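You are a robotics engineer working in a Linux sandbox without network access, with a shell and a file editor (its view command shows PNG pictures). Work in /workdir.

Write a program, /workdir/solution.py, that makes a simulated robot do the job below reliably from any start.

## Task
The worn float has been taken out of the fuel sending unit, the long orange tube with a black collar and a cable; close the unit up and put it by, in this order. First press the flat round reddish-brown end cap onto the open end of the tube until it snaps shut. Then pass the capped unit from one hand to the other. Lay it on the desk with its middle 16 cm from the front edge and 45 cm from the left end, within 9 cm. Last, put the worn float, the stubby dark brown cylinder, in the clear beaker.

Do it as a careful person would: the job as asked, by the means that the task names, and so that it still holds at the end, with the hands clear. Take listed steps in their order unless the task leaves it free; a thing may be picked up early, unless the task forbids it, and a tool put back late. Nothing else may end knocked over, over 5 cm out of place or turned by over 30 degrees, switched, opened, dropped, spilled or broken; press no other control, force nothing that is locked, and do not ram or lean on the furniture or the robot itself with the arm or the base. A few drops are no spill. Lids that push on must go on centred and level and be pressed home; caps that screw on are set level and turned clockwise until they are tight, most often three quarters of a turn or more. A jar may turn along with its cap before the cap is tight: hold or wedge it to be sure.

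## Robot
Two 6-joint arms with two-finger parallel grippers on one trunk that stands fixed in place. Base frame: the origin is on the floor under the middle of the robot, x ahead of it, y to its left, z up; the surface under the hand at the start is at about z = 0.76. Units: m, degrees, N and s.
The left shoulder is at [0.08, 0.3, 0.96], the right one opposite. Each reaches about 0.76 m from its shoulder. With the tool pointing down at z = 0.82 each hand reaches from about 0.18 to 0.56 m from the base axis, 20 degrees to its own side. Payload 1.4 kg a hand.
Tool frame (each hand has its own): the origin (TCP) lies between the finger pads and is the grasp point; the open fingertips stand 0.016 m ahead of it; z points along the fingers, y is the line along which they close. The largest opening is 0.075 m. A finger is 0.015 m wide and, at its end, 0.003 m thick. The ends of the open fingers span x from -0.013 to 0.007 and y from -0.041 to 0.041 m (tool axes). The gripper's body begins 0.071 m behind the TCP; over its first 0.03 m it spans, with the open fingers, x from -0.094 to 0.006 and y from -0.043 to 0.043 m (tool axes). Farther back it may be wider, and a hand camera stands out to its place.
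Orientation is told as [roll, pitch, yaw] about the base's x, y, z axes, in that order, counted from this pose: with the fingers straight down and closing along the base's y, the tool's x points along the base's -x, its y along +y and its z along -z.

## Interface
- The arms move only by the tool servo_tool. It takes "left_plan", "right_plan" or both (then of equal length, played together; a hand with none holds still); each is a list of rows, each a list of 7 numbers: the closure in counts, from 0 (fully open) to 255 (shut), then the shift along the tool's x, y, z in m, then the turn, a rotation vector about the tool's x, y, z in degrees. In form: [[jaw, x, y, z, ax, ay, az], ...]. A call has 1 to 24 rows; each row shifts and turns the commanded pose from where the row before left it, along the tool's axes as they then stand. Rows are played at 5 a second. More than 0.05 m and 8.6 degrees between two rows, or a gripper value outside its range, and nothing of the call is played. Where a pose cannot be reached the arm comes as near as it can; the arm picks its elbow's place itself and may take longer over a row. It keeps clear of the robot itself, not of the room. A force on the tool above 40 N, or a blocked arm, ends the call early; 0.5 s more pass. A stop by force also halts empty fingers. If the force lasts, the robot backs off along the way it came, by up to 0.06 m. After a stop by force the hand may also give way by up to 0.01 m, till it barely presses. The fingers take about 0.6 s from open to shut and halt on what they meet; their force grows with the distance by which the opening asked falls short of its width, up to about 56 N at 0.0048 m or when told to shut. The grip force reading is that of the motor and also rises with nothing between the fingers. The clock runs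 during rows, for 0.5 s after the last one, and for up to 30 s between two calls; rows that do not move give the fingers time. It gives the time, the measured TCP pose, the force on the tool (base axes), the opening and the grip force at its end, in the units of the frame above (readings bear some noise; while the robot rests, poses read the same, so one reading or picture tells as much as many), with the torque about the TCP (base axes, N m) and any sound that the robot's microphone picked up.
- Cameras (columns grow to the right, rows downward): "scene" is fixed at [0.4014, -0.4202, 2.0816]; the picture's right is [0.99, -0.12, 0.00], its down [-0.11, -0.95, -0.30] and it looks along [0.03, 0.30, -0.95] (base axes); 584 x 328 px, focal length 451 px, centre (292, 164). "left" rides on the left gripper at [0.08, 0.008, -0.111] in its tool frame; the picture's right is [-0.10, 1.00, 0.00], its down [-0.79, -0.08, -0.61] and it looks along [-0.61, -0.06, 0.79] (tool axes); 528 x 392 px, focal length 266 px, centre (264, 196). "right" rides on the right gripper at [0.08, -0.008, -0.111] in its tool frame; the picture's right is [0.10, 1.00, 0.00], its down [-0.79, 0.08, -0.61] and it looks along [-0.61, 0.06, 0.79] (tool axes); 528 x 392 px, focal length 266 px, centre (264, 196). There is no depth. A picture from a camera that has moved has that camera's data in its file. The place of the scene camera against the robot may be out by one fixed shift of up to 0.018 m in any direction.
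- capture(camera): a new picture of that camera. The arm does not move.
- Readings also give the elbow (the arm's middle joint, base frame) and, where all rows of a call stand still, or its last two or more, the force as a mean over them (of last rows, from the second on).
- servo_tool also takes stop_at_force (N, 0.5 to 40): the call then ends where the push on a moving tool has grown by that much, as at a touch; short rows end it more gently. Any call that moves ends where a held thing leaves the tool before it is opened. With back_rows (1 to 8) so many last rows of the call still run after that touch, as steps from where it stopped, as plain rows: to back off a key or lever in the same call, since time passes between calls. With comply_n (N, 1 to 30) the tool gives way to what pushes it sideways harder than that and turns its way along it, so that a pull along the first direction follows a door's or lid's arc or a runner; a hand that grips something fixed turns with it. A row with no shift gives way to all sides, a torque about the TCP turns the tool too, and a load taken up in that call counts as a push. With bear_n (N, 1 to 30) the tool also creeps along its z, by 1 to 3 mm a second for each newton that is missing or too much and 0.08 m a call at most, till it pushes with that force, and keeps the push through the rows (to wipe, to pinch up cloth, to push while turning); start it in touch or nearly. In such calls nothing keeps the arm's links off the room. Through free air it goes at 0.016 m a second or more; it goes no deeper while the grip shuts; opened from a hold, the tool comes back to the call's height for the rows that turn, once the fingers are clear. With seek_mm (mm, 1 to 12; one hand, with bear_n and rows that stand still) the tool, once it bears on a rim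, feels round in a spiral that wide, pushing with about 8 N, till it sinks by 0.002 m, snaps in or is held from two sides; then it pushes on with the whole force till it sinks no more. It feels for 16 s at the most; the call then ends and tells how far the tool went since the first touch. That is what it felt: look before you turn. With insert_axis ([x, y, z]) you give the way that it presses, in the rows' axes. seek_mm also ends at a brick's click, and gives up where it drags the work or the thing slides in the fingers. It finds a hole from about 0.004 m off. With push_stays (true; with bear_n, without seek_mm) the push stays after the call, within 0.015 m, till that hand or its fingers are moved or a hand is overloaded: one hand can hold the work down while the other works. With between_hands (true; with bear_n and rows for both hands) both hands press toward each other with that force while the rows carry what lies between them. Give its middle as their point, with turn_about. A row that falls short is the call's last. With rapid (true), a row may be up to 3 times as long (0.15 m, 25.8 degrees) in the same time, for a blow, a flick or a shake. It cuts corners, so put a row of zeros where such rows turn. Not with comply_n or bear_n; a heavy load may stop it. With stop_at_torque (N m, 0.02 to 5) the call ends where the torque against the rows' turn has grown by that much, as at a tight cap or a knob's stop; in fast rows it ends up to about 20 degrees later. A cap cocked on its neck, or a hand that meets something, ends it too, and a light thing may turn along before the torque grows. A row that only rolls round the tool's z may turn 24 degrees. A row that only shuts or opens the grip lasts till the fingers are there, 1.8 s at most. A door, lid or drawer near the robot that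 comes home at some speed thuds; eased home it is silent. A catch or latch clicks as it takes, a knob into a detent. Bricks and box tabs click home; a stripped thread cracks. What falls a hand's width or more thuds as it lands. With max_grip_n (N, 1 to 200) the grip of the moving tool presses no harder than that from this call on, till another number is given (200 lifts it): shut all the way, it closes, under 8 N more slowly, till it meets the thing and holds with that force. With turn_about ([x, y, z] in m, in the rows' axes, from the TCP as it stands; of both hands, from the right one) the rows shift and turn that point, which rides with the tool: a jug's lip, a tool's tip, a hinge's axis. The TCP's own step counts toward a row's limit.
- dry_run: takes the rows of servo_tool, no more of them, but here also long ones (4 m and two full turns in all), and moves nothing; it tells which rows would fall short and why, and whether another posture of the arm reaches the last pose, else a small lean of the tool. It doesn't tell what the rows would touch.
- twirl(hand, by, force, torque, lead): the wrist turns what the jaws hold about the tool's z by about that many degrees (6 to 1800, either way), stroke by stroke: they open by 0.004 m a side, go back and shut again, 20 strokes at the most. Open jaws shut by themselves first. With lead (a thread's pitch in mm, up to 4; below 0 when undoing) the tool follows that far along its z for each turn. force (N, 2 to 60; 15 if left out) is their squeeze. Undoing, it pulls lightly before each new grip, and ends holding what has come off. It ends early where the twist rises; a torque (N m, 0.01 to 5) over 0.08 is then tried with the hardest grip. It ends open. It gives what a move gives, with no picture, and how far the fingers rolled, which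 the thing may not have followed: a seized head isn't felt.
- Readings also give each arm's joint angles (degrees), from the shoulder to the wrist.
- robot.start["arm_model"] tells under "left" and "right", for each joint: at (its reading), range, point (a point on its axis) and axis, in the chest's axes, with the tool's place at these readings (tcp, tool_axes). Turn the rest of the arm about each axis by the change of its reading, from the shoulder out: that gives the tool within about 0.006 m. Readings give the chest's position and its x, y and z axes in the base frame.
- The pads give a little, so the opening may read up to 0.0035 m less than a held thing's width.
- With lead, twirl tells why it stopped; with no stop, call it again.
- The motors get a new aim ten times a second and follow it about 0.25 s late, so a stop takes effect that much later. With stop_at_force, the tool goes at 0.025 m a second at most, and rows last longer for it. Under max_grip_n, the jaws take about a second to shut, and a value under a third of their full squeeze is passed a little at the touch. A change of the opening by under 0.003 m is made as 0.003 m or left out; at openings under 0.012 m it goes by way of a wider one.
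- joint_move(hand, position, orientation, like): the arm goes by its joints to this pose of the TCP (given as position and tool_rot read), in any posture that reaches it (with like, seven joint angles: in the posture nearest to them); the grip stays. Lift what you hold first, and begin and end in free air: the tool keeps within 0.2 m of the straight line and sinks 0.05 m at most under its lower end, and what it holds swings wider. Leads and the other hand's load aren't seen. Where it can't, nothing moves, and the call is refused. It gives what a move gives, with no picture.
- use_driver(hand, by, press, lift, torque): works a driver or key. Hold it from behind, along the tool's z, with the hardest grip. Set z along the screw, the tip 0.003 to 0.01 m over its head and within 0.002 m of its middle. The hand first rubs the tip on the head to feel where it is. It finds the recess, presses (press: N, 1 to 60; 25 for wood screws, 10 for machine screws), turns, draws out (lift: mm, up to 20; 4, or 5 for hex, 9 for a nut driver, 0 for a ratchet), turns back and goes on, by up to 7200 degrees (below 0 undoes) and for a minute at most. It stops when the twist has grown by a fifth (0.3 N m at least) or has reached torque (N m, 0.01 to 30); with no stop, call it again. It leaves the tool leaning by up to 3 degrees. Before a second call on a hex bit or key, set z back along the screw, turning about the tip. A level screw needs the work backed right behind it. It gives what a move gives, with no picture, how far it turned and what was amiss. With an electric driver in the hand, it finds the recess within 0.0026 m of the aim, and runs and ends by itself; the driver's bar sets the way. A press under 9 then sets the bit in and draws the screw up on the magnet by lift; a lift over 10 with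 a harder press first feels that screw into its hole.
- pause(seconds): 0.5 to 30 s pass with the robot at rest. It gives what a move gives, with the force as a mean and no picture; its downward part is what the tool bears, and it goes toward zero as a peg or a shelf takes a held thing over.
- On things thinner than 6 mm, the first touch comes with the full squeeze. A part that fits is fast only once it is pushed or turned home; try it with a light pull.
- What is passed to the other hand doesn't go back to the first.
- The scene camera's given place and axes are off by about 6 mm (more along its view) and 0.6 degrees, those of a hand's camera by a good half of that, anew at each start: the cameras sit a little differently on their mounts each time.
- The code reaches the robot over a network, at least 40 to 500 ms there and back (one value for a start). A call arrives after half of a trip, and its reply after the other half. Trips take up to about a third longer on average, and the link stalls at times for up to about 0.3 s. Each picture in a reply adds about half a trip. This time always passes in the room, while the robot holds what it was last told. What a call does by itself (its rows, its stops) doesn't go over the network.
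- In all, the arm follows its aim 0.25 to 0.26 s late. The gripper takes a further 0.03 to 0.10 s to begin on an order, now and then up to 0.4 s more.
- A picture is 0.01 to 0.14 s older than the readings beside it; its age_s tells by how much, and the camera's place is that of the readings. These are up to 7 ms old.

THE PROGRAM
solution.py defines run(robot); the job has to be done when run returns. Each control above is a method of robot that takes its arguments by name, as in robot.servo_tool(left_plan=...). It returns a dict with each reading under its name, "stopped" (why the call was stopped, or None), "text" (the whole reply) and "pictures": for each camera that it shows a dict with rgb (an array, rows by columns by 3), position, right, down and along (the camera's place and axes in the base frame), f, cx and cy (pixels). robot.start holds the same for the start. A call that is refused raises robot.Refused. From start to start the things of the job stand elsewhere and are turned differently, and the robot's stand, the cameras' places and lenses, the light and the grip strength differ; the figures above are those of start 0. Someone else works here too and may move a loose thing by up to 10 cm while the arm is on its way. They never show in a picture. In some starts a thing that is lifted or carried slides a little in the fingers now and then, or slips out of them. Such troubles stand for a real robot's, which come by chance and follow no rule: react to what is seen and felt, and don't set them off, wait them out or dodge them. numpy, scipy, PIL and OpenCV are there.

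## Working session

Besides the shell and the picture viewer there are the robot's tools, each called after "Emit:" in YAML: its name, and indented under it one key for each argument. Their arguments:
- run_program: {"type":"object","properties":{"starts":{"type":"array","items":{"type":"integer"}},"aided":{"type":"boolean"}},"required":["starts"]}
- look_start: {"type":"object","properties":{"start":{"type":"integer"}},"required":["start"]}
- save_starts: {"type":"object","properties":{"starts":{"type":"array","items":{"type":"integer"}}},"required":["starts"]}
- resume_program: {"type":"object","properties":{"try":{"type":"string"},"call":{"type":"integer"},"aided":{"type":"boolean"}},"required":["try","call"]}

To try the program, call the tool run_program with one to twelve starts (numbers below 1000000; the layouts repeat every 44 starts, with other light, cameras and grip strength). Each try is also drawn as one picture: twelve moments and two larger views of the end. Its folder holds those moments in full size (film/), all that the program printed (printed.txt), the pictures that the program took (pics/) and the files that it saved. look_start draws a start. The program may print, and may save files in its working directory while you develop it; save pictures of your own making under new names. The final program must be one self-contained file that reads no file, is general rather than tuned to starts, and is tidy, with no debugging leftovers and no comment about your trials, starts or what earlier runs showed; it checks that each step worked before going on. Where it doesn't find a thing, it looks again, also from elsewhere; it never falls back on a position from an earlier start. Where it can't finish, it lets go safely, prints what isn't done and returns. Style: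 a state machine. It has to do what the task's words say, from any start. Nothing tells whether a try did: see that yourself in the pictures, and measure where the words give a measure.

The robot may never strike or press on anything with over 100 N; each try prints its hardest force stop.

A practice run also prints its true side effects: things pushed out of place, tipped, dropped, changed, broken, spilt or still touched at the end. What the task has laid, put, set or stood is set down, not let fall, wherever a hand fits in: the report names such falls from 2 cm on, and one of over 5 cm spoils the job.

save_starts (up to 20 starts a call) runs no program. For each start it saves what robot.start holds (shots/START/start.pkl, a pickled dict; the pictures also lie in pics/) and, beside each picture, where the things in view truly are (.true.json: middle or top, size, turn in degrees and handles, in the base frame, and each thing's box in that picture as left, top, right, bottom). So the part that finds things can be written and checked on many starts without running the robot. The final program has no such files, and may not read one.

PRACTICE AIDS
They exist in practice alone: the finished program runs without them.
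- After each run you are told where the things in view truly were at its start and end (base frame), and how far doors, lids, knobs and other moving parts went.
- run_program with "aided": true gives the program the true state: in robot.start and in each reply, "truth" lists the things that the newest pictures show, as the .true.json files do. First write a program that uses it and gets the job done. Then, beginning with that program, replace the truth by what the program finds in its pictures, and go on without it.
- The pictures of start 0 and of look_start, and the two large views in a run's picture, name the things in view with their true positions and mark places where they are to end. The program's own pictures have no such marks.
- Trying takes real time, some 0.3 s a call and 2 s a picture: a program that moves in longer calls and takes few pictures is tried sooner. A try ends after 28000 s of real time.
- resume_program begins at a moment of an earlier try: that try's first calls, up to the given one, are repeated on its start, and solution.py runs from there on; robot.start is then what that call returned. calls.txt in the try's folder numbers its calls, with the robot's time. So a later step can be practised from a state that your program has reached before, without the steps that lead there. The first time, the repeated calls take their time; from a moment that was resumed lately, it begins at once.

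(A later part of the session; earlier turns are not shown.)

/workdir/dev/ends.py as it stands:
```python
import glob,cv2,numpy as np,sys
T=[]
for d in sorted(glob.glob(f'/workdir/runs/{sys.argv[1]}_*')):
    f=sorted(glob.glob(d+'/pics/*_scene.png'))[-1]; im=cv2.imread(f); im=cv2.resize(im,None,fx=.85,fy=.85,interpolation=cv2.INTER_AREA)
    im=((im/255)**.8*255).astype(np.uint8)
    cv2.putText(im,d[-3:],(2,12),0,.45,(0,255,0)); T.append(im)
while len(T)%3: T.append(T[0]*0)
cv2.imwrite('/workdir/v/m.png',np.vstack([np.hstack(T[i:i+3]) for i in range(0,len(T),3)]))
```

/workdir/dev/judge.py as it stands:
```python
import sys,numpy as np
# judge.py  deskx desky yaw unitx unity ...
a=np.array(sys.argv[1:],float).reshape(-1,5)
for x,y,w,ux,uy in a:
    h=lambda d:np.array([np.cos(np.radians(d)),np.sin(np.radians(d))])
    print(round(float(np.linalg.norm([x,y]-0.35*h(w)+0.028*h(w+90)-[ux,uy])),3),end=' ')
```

Emit:
run_program:
  starts: [285,286,287,288,289,290,291,292,293,294,295,296]

```text
start 285: the program ran to its end; ended at 83 s after 55 calls; force stops 0; side effects: none; picture: runs/062_start285/film.png
truly, at the start (base frame, m): fuel sending unit middle [0.258, 0.427, 0.794], turned -128.0 degrees; desk front top [0.575, 0.03, 0.76], turned -50.0 degrees; old sender float middle [0.47, 0.257, 0.775], turned 138.0 degrees; lab beaker middle [0.434, 0.085, 0.807], turned 71.0 degrees; sender connector middle [0.209, 0.331, 0.767], turned 108.0 degrees; sender cable middle [0.357, 0.403, 0.782]; sender end cap middle [0.413, 0.22, 0.765], turned -50.0 degrees; test probe middle [0.53, 0.335, 0.768], turned 148.0 degrees; test probe middle [0.555, 0.345, 0.768], turned 144.0 degrees; keyboard middle [0.483, 0.215, 0.669], turned -49.0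 degrees; black lead plug middle [0.577, 0.428, 0.797], turned -30.0 degrees; red lead plug middle [0.612, 0.416, 0.797], turned -30.0 degrees; multimeter dial middle [0.616, 0.465, 0.801], turned to 0.0 degrees (shut 0.0, open 135.0); keyboard tray middle [0.565, 0.179, 0.648], slid to 0.0 (shut 0.0, open 0.28); test lead middle [0.609, 0.478, 0.764]; multimeter middle [0.623, 0.478, 0.78], turned -30.0 degrees
truly, at the end (base frame, m): fuel sending unit middle [0.258, 0.427, 0.794], turned 146.0 degrees; desk front top [0.575, 0.03, 0.76], turned -50.0 degrees; old sender float middle [0.47, 0.257, 0.775], turned 138.0 degrees; lab beaker middle [0.434, 0.085, 0.807], turned 71.0 degrees; sender cable middle [0.355, 0.406, 0.786]; sender connector middle [0.209, 0.331, 0.768], turned 109.0 degrees; test probe middle [0.53, 0.335, 0.768], turned 148.0 degrees; black lead plug middle [0.577, 0.428, 0.797], turned -30.0 degrees; sender end cap middle [0.416, 0.222, 0.765], turned -50.0 degrees; test probe middle [0.555, 0.345, 0.768], turned 144.0 degrees; test lead middle [0.609, 0.478, 0.764]; multimeter middle [0.623, 0.478, 0.78], turned -30.0 degrees; test lead middle [0.626, 0.489, 0.766]
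truly, parts that move: multimeter dial turns from 0 (shut) to 135 (open) degrees: 0 at the start, 0 to 0 on the way, 0 at the end; keyboard tray slides from 0 (shut) to 280 (open) mm: 0 at the start, 0 to 0 on the way, 0 at the end; tester switch turns from -10 (shut) to 10 (open) degrees: -10 at the start, -10 to -10 on the way, -10 at the end; caliper slider slides from 0 (shut) to 150 (open) mm: 0 at the start, 0 to 0 on the way, 0 at the end
take_unit: the unit is stuck fast and would have to be forced
Not done: press the cap onto the tube
Not done: pass the unit to the other hand
Not done: lay the unit at its place
Not done: put the float in the beaker

start 286: the program ran to its end; ended at 204 s after 132 calls; force stops 0; side effects: none; picture: runs/062_start286/film.png
truly, at the start (base frame, m): fuel sending unit middle [0.47, 0.234, 0.794], turned -160.0 degrees; desk front top [0.446, -0.272, 0.76], turned -91.0 degrees; old sender float middle [0.389, -0.039, 0.775], turned -28.0 degrees; lab beaker middle [0.5, -0.115, 0.807], turned 161.0 degrees; sender connector middle [0.372, 0.196, 0.767], turned 66.0 degrees; connector latch middle [0.354, 0.187, 0.767], turned to -0.0 degrees (shut 0.0, open 14.0); sender cable middle [0.529, 0.15, 0.782]; sender end cap middle [0.451, -0.022, 0.765], turned -91.0 degrees; fuse holder cap middle [0.689, -0.249, 0.821], turned -91.0 degrees; tester switch middle [0.69, -0.208, 0.814], turned to -10.0 degrees (shut -10.0, open 10.0); fuse dish middle [0.705, -0.342, 0.77], turned -91.0 degrees; smoked five amp fuse middle [0.705, -0.365, 0.767], turned -91.0 degrees; fuel gauge tester middle [0.718, -0.198, 0.795], turned -91.0 degrees; test probe middle [0.615, -0.014, 0.768], turned 107.0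 degrees; test probe middle [0.641, -0.023, 0.768], turned 102.0 degrees; tester battery middle [0.762, -0.153, 0.796], turned -91.0 degrees
truly, at the end (base frame, m): fuel sending unit middle [0.462, 0.074, 0.794], turned -161.0 degrees; desk front top [0.446, -0.272, 0.76], turned -91.0 degrees; old sender float middle [0.498, -0.126, 0.78], turned -75.0 degrees; lab beaker middle [0.498, -0.116, 0.807], turned 161.0 degrees
truly, parts that move: connector latch turns from 0 (shut) to 14 (open) degrees: -0 at the start, -0 to -0 on the way, -0 at the end; tester switch turns from -10 (shut) to 10 (open) degrees: -10 at the start, -10 to -10 on the way, -10 at the end; multimeter dial turns from 0 (shut) to 135 (open) degrees: 0 at the start, 0 to 0 on the way, 0 at the end; fuel gauge needle turns from 0 (shut) to 100 (open) degrees: -0 at the start, -0 to -0 on the way, -0 at the end

start 287: the program ran to its end; ended at 197 s after 133 calls; force stops 0; side effects: none; picture: runs/062_start287/film.png
truly, at the start (base frame, m): fuel sending unit middle [0.443, 0.268, 0.794], turned -153.0 degrees; desk front top [0.487, -0.237, 0.76], turned -84.0 degrees; old sender float middle [0.37, -0.095, 0.775], turned 134.0 degrees; lab beaker middle [0.525, -0.201, 0.807], turned -115.0 degrees; sender connector middle [0.351, 0.217, 0.767], turned 73.0 degrees; connector latch middle [0.335, 0.206, 0.767], turned to -0.0 degrees (shut 0.0, open 14.0); sender cable middle [0.513, 0.192, 0.782]; sender end cap middle [0.459, 0.011, 0.765], turned -84.0 degrees; test probe middle [0.62, 0.041, 0.768], turned 114.0 degrees; fuse holder cap middle [0.724, -0.182, 0.821], turned -84.0 degrees; tester switch middle [0.719, -0.142, 0.814],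 turned to -10.0 degrees (shut -10.0, open 10.0); test probe middle [0.646, 0.036, 0.768], turned 110.0 degrees; five amp fuse middle [0.752, -0.271, 0.767], turned -79.0 degrees; one amp fuse middle [0.75, -0.248, 0.767], turned -89.0 degrees; fuse dish middle [0.752, -0.273, 0.77], turned -84.0 degrees; one amp fuse middle [0.755, -0.259, 0.767], turned -84.0 degrees
truly, at the end (base frame, m): fuel sending unit middle [0.485, 0.103, 0.795], turned 130.0 degrees; desk front top [0.487, -0.237, 0.76], turned -84.0 degrees; old sender float middle [0.517, -0.204, 0.779], turned 161.0 degrees; lab beaker middle [0.525, -0.201, 0.807], turned -115.0 degrees
truly, parts that move: connector latch turns from 0 (shut) to 14 (open) degrees: -0 at the start, -0 to -0 on the way, -0 at the end; tester switch turns from -10 (shut) to 10 (open) degrees: -10 at the start, -10 to -10 on the way, -10 at the end; multimeter dial turns from 0 (shut) to 135 (open) degrees: 0 at the start, 0 to 0 on the way, 0 at the end; fuel gauge needle turns from 0 (shut) to 100 (open) degrees: -0 at the start, -0 to -0 on the way, -0 at the end; caliper slider slides from 0 (shut) to 150 (open) mm: 0 at the start, 0 to 0 on the way, 0 at the end; keyboard tray slides from 0 (shut) to 280 (open) mm: 0 at the start, 0 to 0 on the way, 0 at the end

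start 288: the program ran to its end; ended at 169 s after 133 calls; force stops 0; side effects: none; picture: runs/062_start288/film.png
truly, at the start (base frame, m): fuel sending unit middle [0.428, 0.252, 0.794], turned -153.0 degrees; desk front top [0.473, -0.253, 0.76], turned -83.0 degrees; old sender float middle [0.346, -0.107, 0.775], turned -62.0 degrees; lab beaker middle [0.533, -0.252, 0.807], turned 42.0 degrees; sender connector middle [0.335, 0.201, 0.767], turned 73.0 degrees; connector latch middle [0.32, 0.19, 0.767], turned to -0.0 degrees (shut 0.0, open 14.0); sender cable middle [0.498, 0.177, 0.782]; sender end cap middle [0.444, -0.005, 0.765], turned -83.0 degrees; fuse holder cap middle [0.71, -0.197, 0.821], turned -83.0 degrees; tester switch middle [0.705, -0.157, 0.814], turned to -10.0 degrees (shut -10.0, open 10.0); test probe middle [0.605, 0.026, 0.768], turned 114.0 degrees; one amp fuse middle [0.736, -0.262, 0.767], turned -88.0 degrees; fuse dish middle [0.739, -0.288, 0.77], turned -83.0 degrees; smoked five amp fuse middle [0.741, -0.31, 0.767], turned -83.0 degrees; one amp fuse middle [0.741, -0.274, 0.767], turned -83.0 degrees; fuel gauge tester middle [0.732, -0.142, 0.795], turned -83.0 degrees
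truly, at the end (base frame, m): fuel sending unit middle [0.481, 0.099, 0.795], turned 134.0 degrees; desk front top [0.473, -0.253, 0.76], turned -83.0 degrees; old sender float middle [0.549, -0.25, 0.779], turned 36.0 degrees; lab beaker middle [0.533, -0.253, 0.807], turned 42.0 degrees
truly, parts that move: connector latch turns from 0 (shut) to 14 (open) degrees: -0 at the start, -0 to -0 on the way, -0 at the end; tester switch turns from -10 (shut) to 10 (open) degrees: -10 at the start, -10 to -10 on the way, -10 at the end; multimeter dial turns from 0 (shut) to 135 (open) degrees: 0 at the start, 0 to 0 on the way, 0 at the end; fuel gauge needle turns from 0 (shut) to 100 (open) degrees: -0 at the start, -0 to -0 on the way, -0 at the end; keyboard tray slides from 0 (shut) to 280 (open) mm: 0 at the start, 0 to 0 on the way, 0 at the end; monitor power key slides from 0 (shut) to 1 (open) mm: -0 at the start, -0 to -0 on the way, -0 at the end

start 289: the program ran to its end; ended at 191 s after 132 calls; force stops 0; side effects: none; picture: runs/062_start289/film.png
truly, at the start (base frame, m): fuel sending unit middle [0.489, 0.204, 0.794], turned -159.0 degrees; old sender float middle [0.498, -0.197, 0.775], turned 103.0 degrees; lab beaker middle [0.434, -0.274, 0.807], turned -161.0 degrees; sender connector middle [0.391, 0.164, 0.767], turned 67.0 degrees; connector latch middle [0.374, 0.155, 0.767], turned to -0.0 degrees (shut 0.0, open 14.0); sender cable middle [0.55, 0.122, 0.782]; sender end cap middle [0.476, -0.053, 0.765], turned -90.0 degrees; fuse holder cap middle [0.72, -0.273, 0.821], turned -90.0 degrees; tester switch middle [0.719, -0.233, 0.814], turned to -10.0 degrees (shut -10.0, open 10.0); fuel gauge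 tester middle [0.748, -0.221, 0.795], turned -90.0 degrees; fuse dish middle [0.738, -0.366, 0.77], turned -90.0 degrees; test probe middle [0.64, -0.04, 0.768], turned 108.0 degrees; test probe middle [0.666, -0.048, 0.768], turned 104.0 degrees; tester battery middle [0.79, -0.176, 0.796], turned -90.0 degrees
truly, at the end (base frame, m): fuel sending unit middle [0.512, 0.049, 0.795], turned 138.0 degrees; desk front top [0.478, -0.303, 0.76], turned -90.0 degrees; old sender float middle [0.446, -0.272, 0.779], turned 83.0 degrees; lab beaker middle [0.435, -0.274, 0.807], turned -161.0 degrees
truly, parts that move: connector latch turns from 0 (shut) to 14 (open) degrees: -0 at the start, -0 to -0 on the way, -0 at the end; tester switch turns from -10 (shut) to 10 (open) degrees: -10 at the start, -10 to -10 on the way, -10 at the end; multimeter dial turns from 0 (shut) to 135 (open) degrees: 0 at the start, 0 to 0 on the way, 0 at the end

start 290: the program ran to its end; ended at 304 s after 238 calls; force stops 0; side effects: none; picture: runs/062_start290/film.png
truly, at the start (base frame, m): fuel sending unit middle [0.465, 0.251, 0.794], turned -158.0 degrees; desk front top [0.46, -0.256, 0.76], turned -89.0 degrees; old sender float middle [0.356, -0.153, 0.775], turned 84.0 degrees; lab beaker middle [0.568, -0.224, 0.807], turned -114.0 degrees; sender connector middle [0.368, 0.21, 0.767], turned 68.0 degrees; connector latch middle [0.351, 0.2, 0.767], turned to -0.0 degrees (shut 0.0, open 14.0); sender cable middle [0.527, 0.169, 0.782]; fuse holder cap middle [0.702, -0.224, 0.821], turned -89.0 degrees; sender end cap middle [0.456, -0.006, 0.765], turned -89.0 degrees; tester switch middle [0.701, -0.183, 0.814], turned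 to -10.0 degrees (shut -10.0, open 10.0); fuse dish middle [0.721, -0.316, 0.77], turned -89.0 degrees; smoked five amp fuse middle [0.722, -0.339, 0.767], turned -89.0 degrees; fuel gauge tester middle [0.729, -0.171, 0.795], turned -89.0 degrees; test probe middle [0.619, 0.009, 0.768], turned 109.0 degrees; test probe middle [0.645, 0.001, 0.768], turned 105.0 degrees; black lead plug middle [0.715, 0.051, 0.797], turned -69.0 degrees
truly, at the end (base frame, m): fuel sending unit middle [0.488, 0.119, 0.795], turned 120.0 degrees; desk front top [0.46, -0.256, 0.76], turned -89.0 degrees; old sender float middle [0.564, -0.22, 0.779], turned 66.0 degrees; lab beaker middle [0.568, -0.224, 0.807], turned -114.0 degrees
truly, parts that move: connector latch turns from 0 (shut) to 14 (open) degrees: -0 at the start, -0 to -0 on the way, -0 at the end; tester switch turns from -10 (shut) to 10 (open) degrees: -10 at the start, -10 to -10 on the way, -10 at the end; multimeter dial turns from 0 (shut) to 135 (open) degrees: 0 at the start, 0 to 0 on the way, 0 at the end; fuel gauge needle turns from 0 (shut) to 100 (open) degrees: -0 at the start, -0 to -0 on the way, -0 at the end; monitor power key slides from 0 (shut) to 1 (open) mm: -0 at the start, -0 to -0 on the way, -0 at the end; caliper slider slides from 0 (shut) to 150 (open) mm: 0 at the start, 0 to 0 on the way, 0 at the end; keyboard tray slides from 0 (shut) to 280 (open) mm: 0 at the start, 0 to 0 on the way, 0 at the end
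press_cap: the cap did not snap shut
press_cap: the cap did not snap shut

start 291: the program ran to its end; ended at 171 s after 135 calls; force stops 0; side effects: none; picture: runs/062_start291/film.png
truly, at the start (base frame, m): fuel sending unit middle [0.43, 0.28, 0.794], turned -153.0 degrees; desk front top [0.468, -0.226, 0.76], turned -84.0 degrees; old sender float middle [0.357, 0.009, 0.775], turned 143.0 degrees; lab beaker middle [0.417, -0.157, 0.807], turned -69.0 degrees; sender connector middle [0.337, 0.23, 0.767], turned 73.0 degrees; connector latch middle [0.321, 0.219, 0.767], turned to -0.0 degrees (shut 0.0, open 14.0); sender cable middle [0.499, 0.203, 0.782]; sender end cap middle [0.443, 0.023, 0.765], turned -84.0 degrees; test probe middle [0.604, 0.051, 0.768], turned 114.0 degrees; fuse holder cap middle [0.706, -0.173, 0.821], turned -84.0 degrees; tester switch middle [0.702, -0.133, 0.814], turned to -10.0 degrees (shut -10.0, open 10.0); five amp fuse middle [0.733, -0.263, 0.767], turned -79.0 degrees; test probe middle [0.631, 0.045, 0.768], turned 109.0 degrees; fuse dish middle [0.733, -0.264, 0.77], turned -84.0 degrees; one amp fuse middle [0.731, -0.239, 0.767], turned -89.0 degrees; one amp fuse middle [0.736, -0.251, 0.767], turned -84.0 degrees
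truly, at the end (base frame, m): fuel sending unit middle [0.473, 0.122, 0.795], turned 131.0 degrees; desk front top [0.468, -0.226, 0.76], turned -84.0 degrees; old sender float middle [0.407, -0.153, 0.779], turned 77.0 degrees; lab beaker middle [0.417, -0.157, 0.807], turned -69.0 degrees
truly, parts that move: connector latch turns from 0 (shut) to 14 (open) degrees: -0 at the start, -0 to -0 on the way, -0 at the end; tester switch turns from -10 (shut) to 10 (open) degrees: -10 at the start, -10 to -10 on the way, -10 at the end; multimeter dial turns from 0 (shut) to 135 (open) degrees: 0 at the start, 0 to 0 on the way, 0 at the end; fuel gauge needle turns from 0 (shut) to 100 (open) degrees: -0 at the start, -0 to -0 on the way, -0 at the end; caliper slider slides from 0 (shut) to 150 (open) mm: 0 at the start, 0 to 0 on the way, 0 at the end

start 292: the program ran to its end; ended at 185 s after 136 calls; force stops 0; side effects: none; picture: runs/062_start292/film.png
truly, at the start (base frame, m): fuel sending unit middle [0.437, 0.202, 0.794], turned -158.0 degrees; desk front top [0.43, -0.305, 0.76], turned -89.0 degrees; old sender float middle [0.385, -0.172, 0.775], turned 113.0 degrees; lab beaker middle [0.438, -0.246, 0.807], turned -8.0 degrees; sender connector middle [0.34, 0.161, 0.767], turned 68.0 degrees; connector latch middle [0.323, 0.151, 0.767], turned to -0.0 degrees (shut 0.0, open 14.0); sender cable middle [0.499, 0.12, 0.782]; sender end cap middle [0.427, -0.055, 0.765], turned -89.0 degrees; fuse holder cap middle [0.672, -0.274, 0.821], turned -89.0 degrees; tester switch middle [0.671, -0.233, 0.814], turned to -10.0 degrees (shut -10.0, open 10.0); fuel gauge tester middle [0.7, -0.222, 0.795], turned -89.0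 degrees; fuse dish middle [0.691, -0.367, 0.77], turned -89.0 degrees; test probe middle [0.59, -0.041, 0.768], turned 109.0 degrees; test probe middle [0.616, -0.049, 0.768], turned 104.0 degrees; tester battery middle [0.741, -0.176, 0.796], turned -89.0 degrees; red lead plug middle [0.705, -0.031, 0.797], turned -69.0 degrees
truly, at the end (base frame, m): fuel sending unit middle [0.458, 0.041, 0.795], turned 142.0 degrees; desk front top [0.43, -0.305, 0.76], turned -89.0 degrees; old sender float middle [0.454, -0.244, 0.779], turned 143.0 degrees; lab beaker middle [0.438, -0.245, 0.807], turned -9.0 degrees
truly, parts that move: connector latch turns from 0 (shut) to 14 (open) degrees: -0 at the start, -0 to -0 on the way, -0 at the end; tester switch turns from -10 (shut) to 10 (open) degrees: -10 at the start, -10 to -10 on the way, -10 at the end; multimeter dial turns from 0 (shut) to 135 (open) degrees: 0 at the start, 0 to 0 on the way, 0 at the end; fuel gauge needle turns from 0 (shut) to 100 (open) degrees: -0 at the start, -0 to -0 on the way, -0 at the end; caliper slider slides from 0 (shut) to 150 (open) mm: 0 at the start, 0 to 0 on the way, 0 at the end

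start 293: the program ran to its end; ended at 217 s after 134 calls; force stops 0; side effects: none; picture: runs/062_start293/film.png
truly, at the start (base frame, m): fuel sending unit middle [0.471, 0.135, 0.794], turned -164.0 degrees; desk front top [0.419, -0.369, 0.76], turned -94.0 degrees; old sender float middle [0.355, -0.21, 0.775], turned 58.0 degrees; lab beaker middle [0.521, -0.382, 0.807], turned -171.0 degrees; sender end cap middle [0.438, -0.12, 0.765], turned -94.0 degrees; sender connector middle [0.37, 0.103, 0.767], turned 62.0 degrees; tester switch middle [0.665, -0.319, 0.814], turned to -10.0 degrees (shut -10.0, open 10.0); fuse holder cap middle [0.662, -0.359, 0.821], turned -94.0 degrees; sender cable middle [0.525, 0.048, 0.782]; test probe middle [0.602, -0.12, 0.768], turned 103.0 degrees; fuel gauge tester middle [0.694, -0.31, 0.795], turned -94.0 degrees; test probe middle [0.627, -0.131, 0.768], turned 99.0 degrees; fuse dish middle [0.673, -0.454, 0.77], turned -94.0 degrees; tester battery middle [0.74, -0.268, 0.796], turned -94.0 degrees; red lead plug middle [0.717, -0.121, 0.797], turned -74.0 degrees; black lead plug middle [0.701, -0.088, 0.797], turned -74.0 degrees
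truly, at the end (base frame, m): fuel sending unit middle [0.479, 0.012, 0.795], turned 125.0 degrees; desk front top [0.419, -0.369, 0.76], turned -94.0 degrees; old sender float middle [0.51, -0.383, 0.779], turned 31.0 degrees; lab beaker middle [0.521, -0.382, 0.807], turned -171.0 degrees
truly, parts that move: tester switch turns from -10 (shut) to 10 (open) degrees: -10 at the start, -10 to -10 on the way, -10 at the end; multimeter dial turns from 0 (shut) to 135 (open) degrees: 0 at the start, 0 to 0 on the way, 0 at the end; connector latch turns from 0 (shut) to 14 (open) degrees: -0 at the start, -0 to -0 on the way, -0 at the end; monitor power key slides from 0 (shut) to 1 (open) mm: -0 at the start, -0 to -0 on the way, -0 at the end; keyboard tray slides from 0 (shut) to 280 (open) mm: 0 at the start, 0 to 0 on the way, 0 at the end

start 294: the program ran to its end; ended at 209 s after 139 calls; force stops 0; side effects: none; picture: runs/062_start294/film.png
truly, at the start (base frame, m): fuel sending unit middle [0.49, 0.201, 0.794], turned -158.0 degrees; desk front top [0.49, -0.306, 0.76], turned -88.0 degrees; old sender float middle [0.383, -0.149, 0.775], turned -153.0 degrees; lab beaker middle [0.5, -0.186, 0.807], turned -121.0 degrees; sender connector middle [0.394, 0.158, 0.767], turned 68.0 degrees; connector latch middle [0.377, 0.149, 0.767], turned to -0.0 degrees (shut 0.0, open 14.0); sender cable middle [0.553, 0.12, 0.782]; sender end cap middle [0.484, -0.056, 0.765], turned -88.0 degrees; fuse holder cap middle [0.732, -0.272, 0.821], turned -88.0 degrees; tester switch middle [0.731, -0.231, 0.814], turned to -10.0 degrees (shut -10.0, open 10.0); fuel gauge tester middle [0.759, -0.219, 0.795], turned -88.0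 degrees; five amp fuse middle [0.752, -0.363, 0.767], turned -83.0 degrees; fuse dish middle [0.752, -0.364, 0.77], turned -88.0 degrees; smoked five amp fuse middle [0.753, -0.387, 0.767], turned -88.0 degrees; test probe middle [0.647, -0.04, 0.768], turned 109.0 degrees; test probe middle [0.673, -0.048, 0.768], turned 105.0 degrees
truly, at the end (base frame, m): fuel sending unit middle [0.52, 0.02, 0.795], turned 134.0 degrees; desk front top [0.49, -0.306, 0.76], turned -88.0 degrees; old sender float middle [0.491, -0.193, 0.78], turned -144.0 degrees; lab beaker middle [0.501, -0.187, 0.807], turned -120.0 degrees
truly, parts that move: connector latch turns from 0 (shut) to 14 (open) degrees: -0 at the start, -0 to -0 on the way, -0 at the end; tester switch turns from -10 (shut) to 10 (open) degrees: -10 at the start, -10 to -10 on the way, -10 at the end; multimeter dial turns from 0 (shut) to 135 (open) degrees: 0 at the start, 0 to 0 on the way, 0 at the end; keyboard tray slides from 0 (shut) to 280 (open) mm: 0 at the start, 0 to 0 on the way, 0 at the end

start 295: the program ran to its end; ended at 240 s after 142 calls; force stops 0; side effects: none; picture: runs/062_start295/film.png
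truly, at the start (base frame, m): fuel sending unit middle [0.51, 0.195, 0.794], turned -164.0 degrees; desk front top [0.457, -0.309, 0.76], turned -94.0 degrees; old sender float middle [0.517, -0.143, 0.775], turned -119.0 degrees; lab beaker middle [0.549, -0.29, 0.807], turned 52.0 degrees; sender connector middle [0.41, 0.163, 0.767], turned 62.0 degrees; connector latch middle [0.392, 0.155, 0.767], turned to -0.0 degrees (shut 0.0, open 14.0); sender cable middle [0.564, 0.107, 0.782]; sender end cap middle [0.477, -0.06, 0.765], turned -94.0 degrees; fuse holder cap middle [0.701, -0.3, 0.821], turned -94.0 degrees; tester switch middle [0.704, -0.26, 0.814], turned to -10.0 degrees (shut -10.0, open 10.0); fuel gauge tester middle [0.733, -0.251, 0.795], turned -94.0 degrees; fuse dish middle [0.712, -0.394, 0.77], turned -94.0 degrees; test probe middle [0.641, -0.061, 0.768], turned 103.0 degrees; test probe middle [0.666, -0.072, 0.768], turned 99.0 degrees; tester battery middle [0.779, -0.209, 0.796], turned -94.0 degrees; red lead plug middle [0.756, -0.062, 0.797], turned -74.0 degrees
truly, at the end (base frame, m): fuel sending unit middle [0.505, 0.045, 0.794], turned -172.0 degrees; desk front top [0.457, -0.309, 0.76], turned -94.0 degrees; lab beaker middle [0.549, -0.29, 0.807], turned 52.0 degrees
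truly, parts that move: connector latch turns from 0 (shut) to 14 (open) degrees: -0 at the start, -0 to -0 on the way, -0 at the end; tester switch turns from -10 (shut) to 10 (open) degrees: -10 at the start, -10 to -10 on the way, -10 at the end; multimeter dial turns from 0 (shut) to 135 (open) degrees: 0 at the start, 0 to 0 on the way, 0 at the end; fuel gauge needle turns from 0 (shut) to 100 (open) degrees: -0 at the start, -0 to -0 on the way, -0 at the end

start 296: the program ran to its end; ended at 182 s after 144 calls; force stops 0; side effects: none; picture: runs/062_start296/film.png
truly, at the start (base frame, m): fuel sending unit middle [0.419, 0.253, 0.794], turned -159.0 degrees; desk front top [0.409, -0.254, 0.76], turned -89.0 degrees; old sender float middle [0.352, -0.071, 0.775], turned 155.0 degrees; lab beaker middle [0.481, -0.167, 0.807], turned -49.0 degrees; sender connector middle [0.321, 0.212, 0.767], turned 67.0 degrees; connector latch middle [0.304, 0.203, 0.767], turned to -0.0 degrees (shut 0.0, open 14.0); sender cable middle [0.48, 0.171, 0.782]; fuse holder cap middle [0.651, -0.224, 0.821], turned -89.0 degrees; tester switch middle [0.651, -0.183, 0.814], turned to -10.0 degrees (shut -10.0, open 10.0); one amp fuse middle [0.67, -0.291, 0.767], turned -94.0 degrees; five amp fuse middle [0.67, -0.315, 0.767], turned -84.0 degrees; fuse dish middle [0.67, -0.317, 0.77], turned -89.0 degrees; smoked five amp fuse middle [0.67, -0.339, 0.767], turned -89.0 degrees; one amp fuse middle [0.674, -0.303, 0.767], turned -89.0 degrees; fifteen amp fuse middle [0.674, -0.327, 0.767], turned -94.0 degrees; fuel gauge tester middle [0.679, -0.172, 0.795], turned -89.0 degrees
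truly, at the end (base frame, m): fuel sending unit middle [0.445, 0.104, 0.795], turned 132.0 degrees; desk front top [0.409, -0.254, 0.76], turned -89.0 degrees; old sender float middle [0.483, -0.16, 0.779], turned 134.0 degrees; lab beaker middle [0.481, -0.167, 0.807], turned -49.0 degrees
truly, parts that move: connector latch turns from 0 (shut) to 14 (open) degrees: -0 at the start, -0 to -0 on the way, -0 at the end; tester switch turns from -10 (shut) to 10 (open) degrees: -10 at the start, -10 to -10 on the way, -10 at the end; fuel gauge needle turns from 0 (shut) to 100 (open) degrees: -0 at the start, -0 to -0 on the way, -0 at the end; multimeter dial turns from 0 (shut) to 135 (open) degrees: 0 at the start, 0 to 0 on the way, 0 at the end; caliper slider slides from 0 (shut) to 150 (open) mm: 0 at the start, 0 to 0 on the way, 0 at the end
```

```bash
cd /workdir && python3 dev/judge.py .446 -.272 -91 .462 .074 .487 -.237 -84 .485 .103 .473 -.253 -83 .481 .099 .478 -.303 -90 .512 .049 .46 -.256 -89 .488 .119 .468 -.226 -84 .473 .122 .43 -.305 -89 .458 .041 .419 -.369 -94 .479 .012 .49 -.306 -88 .52 .02 .457 -.309 -94 .505 .045 .409 -.254 -89 .445 .104; echo; python3 dev/ends.py 062; head -3 runs/062_start295/calls.txt; for d in runs/062_*; do echo $(basename $d) $(grep -ci 'snap' $d/calls.txt) $(grep -ci 'thud' $d/calls.txt); done; cat > /tmp/a.py <<'EOF'
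import glob,cv2,numpy as np,json
T=[]
for d in sorted(glob.glob('/workdir/runs/062_*'))[1:]:
    P=sorted(glob.glob(d+'/pics/*.png')); names=[p.split('_')[-1][:-4] for p in P]
    last_left=max(i for i,n in enumerate(names) if n=='left')
    i=last_left
    while names[i]=='left': i-=1
    j=max(k for k,n in enumerate(names) if n=='right')
    row=[]
    for k,box in ((i,(40,240,164,364)),(j,(120,320,164,364))):
        im=cv2.imread(P[k])[box[0]:box[1],box[2]:box[3]]/255
        im=(np.clip(im/np.percentile(im,97),0,1)**.65*235).astype(np.uint8); row.append(im)
    im=np.hstack(row); cv2.putText(im,d[-3:],(2,12),0,.45,(0,255,0)); T.append(im)
T.append(T[0]*0)
cv2.imwrite('/workdir/v/n.png',np.vstack([np.hstack(T[i:i+3]) for i in range(0,12,3)]))
EOF
python3 /tmp/a.py
```

```text
0.018 0.013 0.023 0.006 0.025 0.014 0.008 0.035 0.029 0.008 0.016 
1 0.3 s capture
2 1.1 s capture
3 4.7 s servo_tool
062_start285 0 0
062_start286 0 0
062_start287 0 0
062_start288 0 0
062_start289 0 0
062_start290 0 0
062_start291 0 0
062_start292 0 0
062_start293 0 0
062_start294 0 0
062_start295 0 0
062_start296 0 0
```

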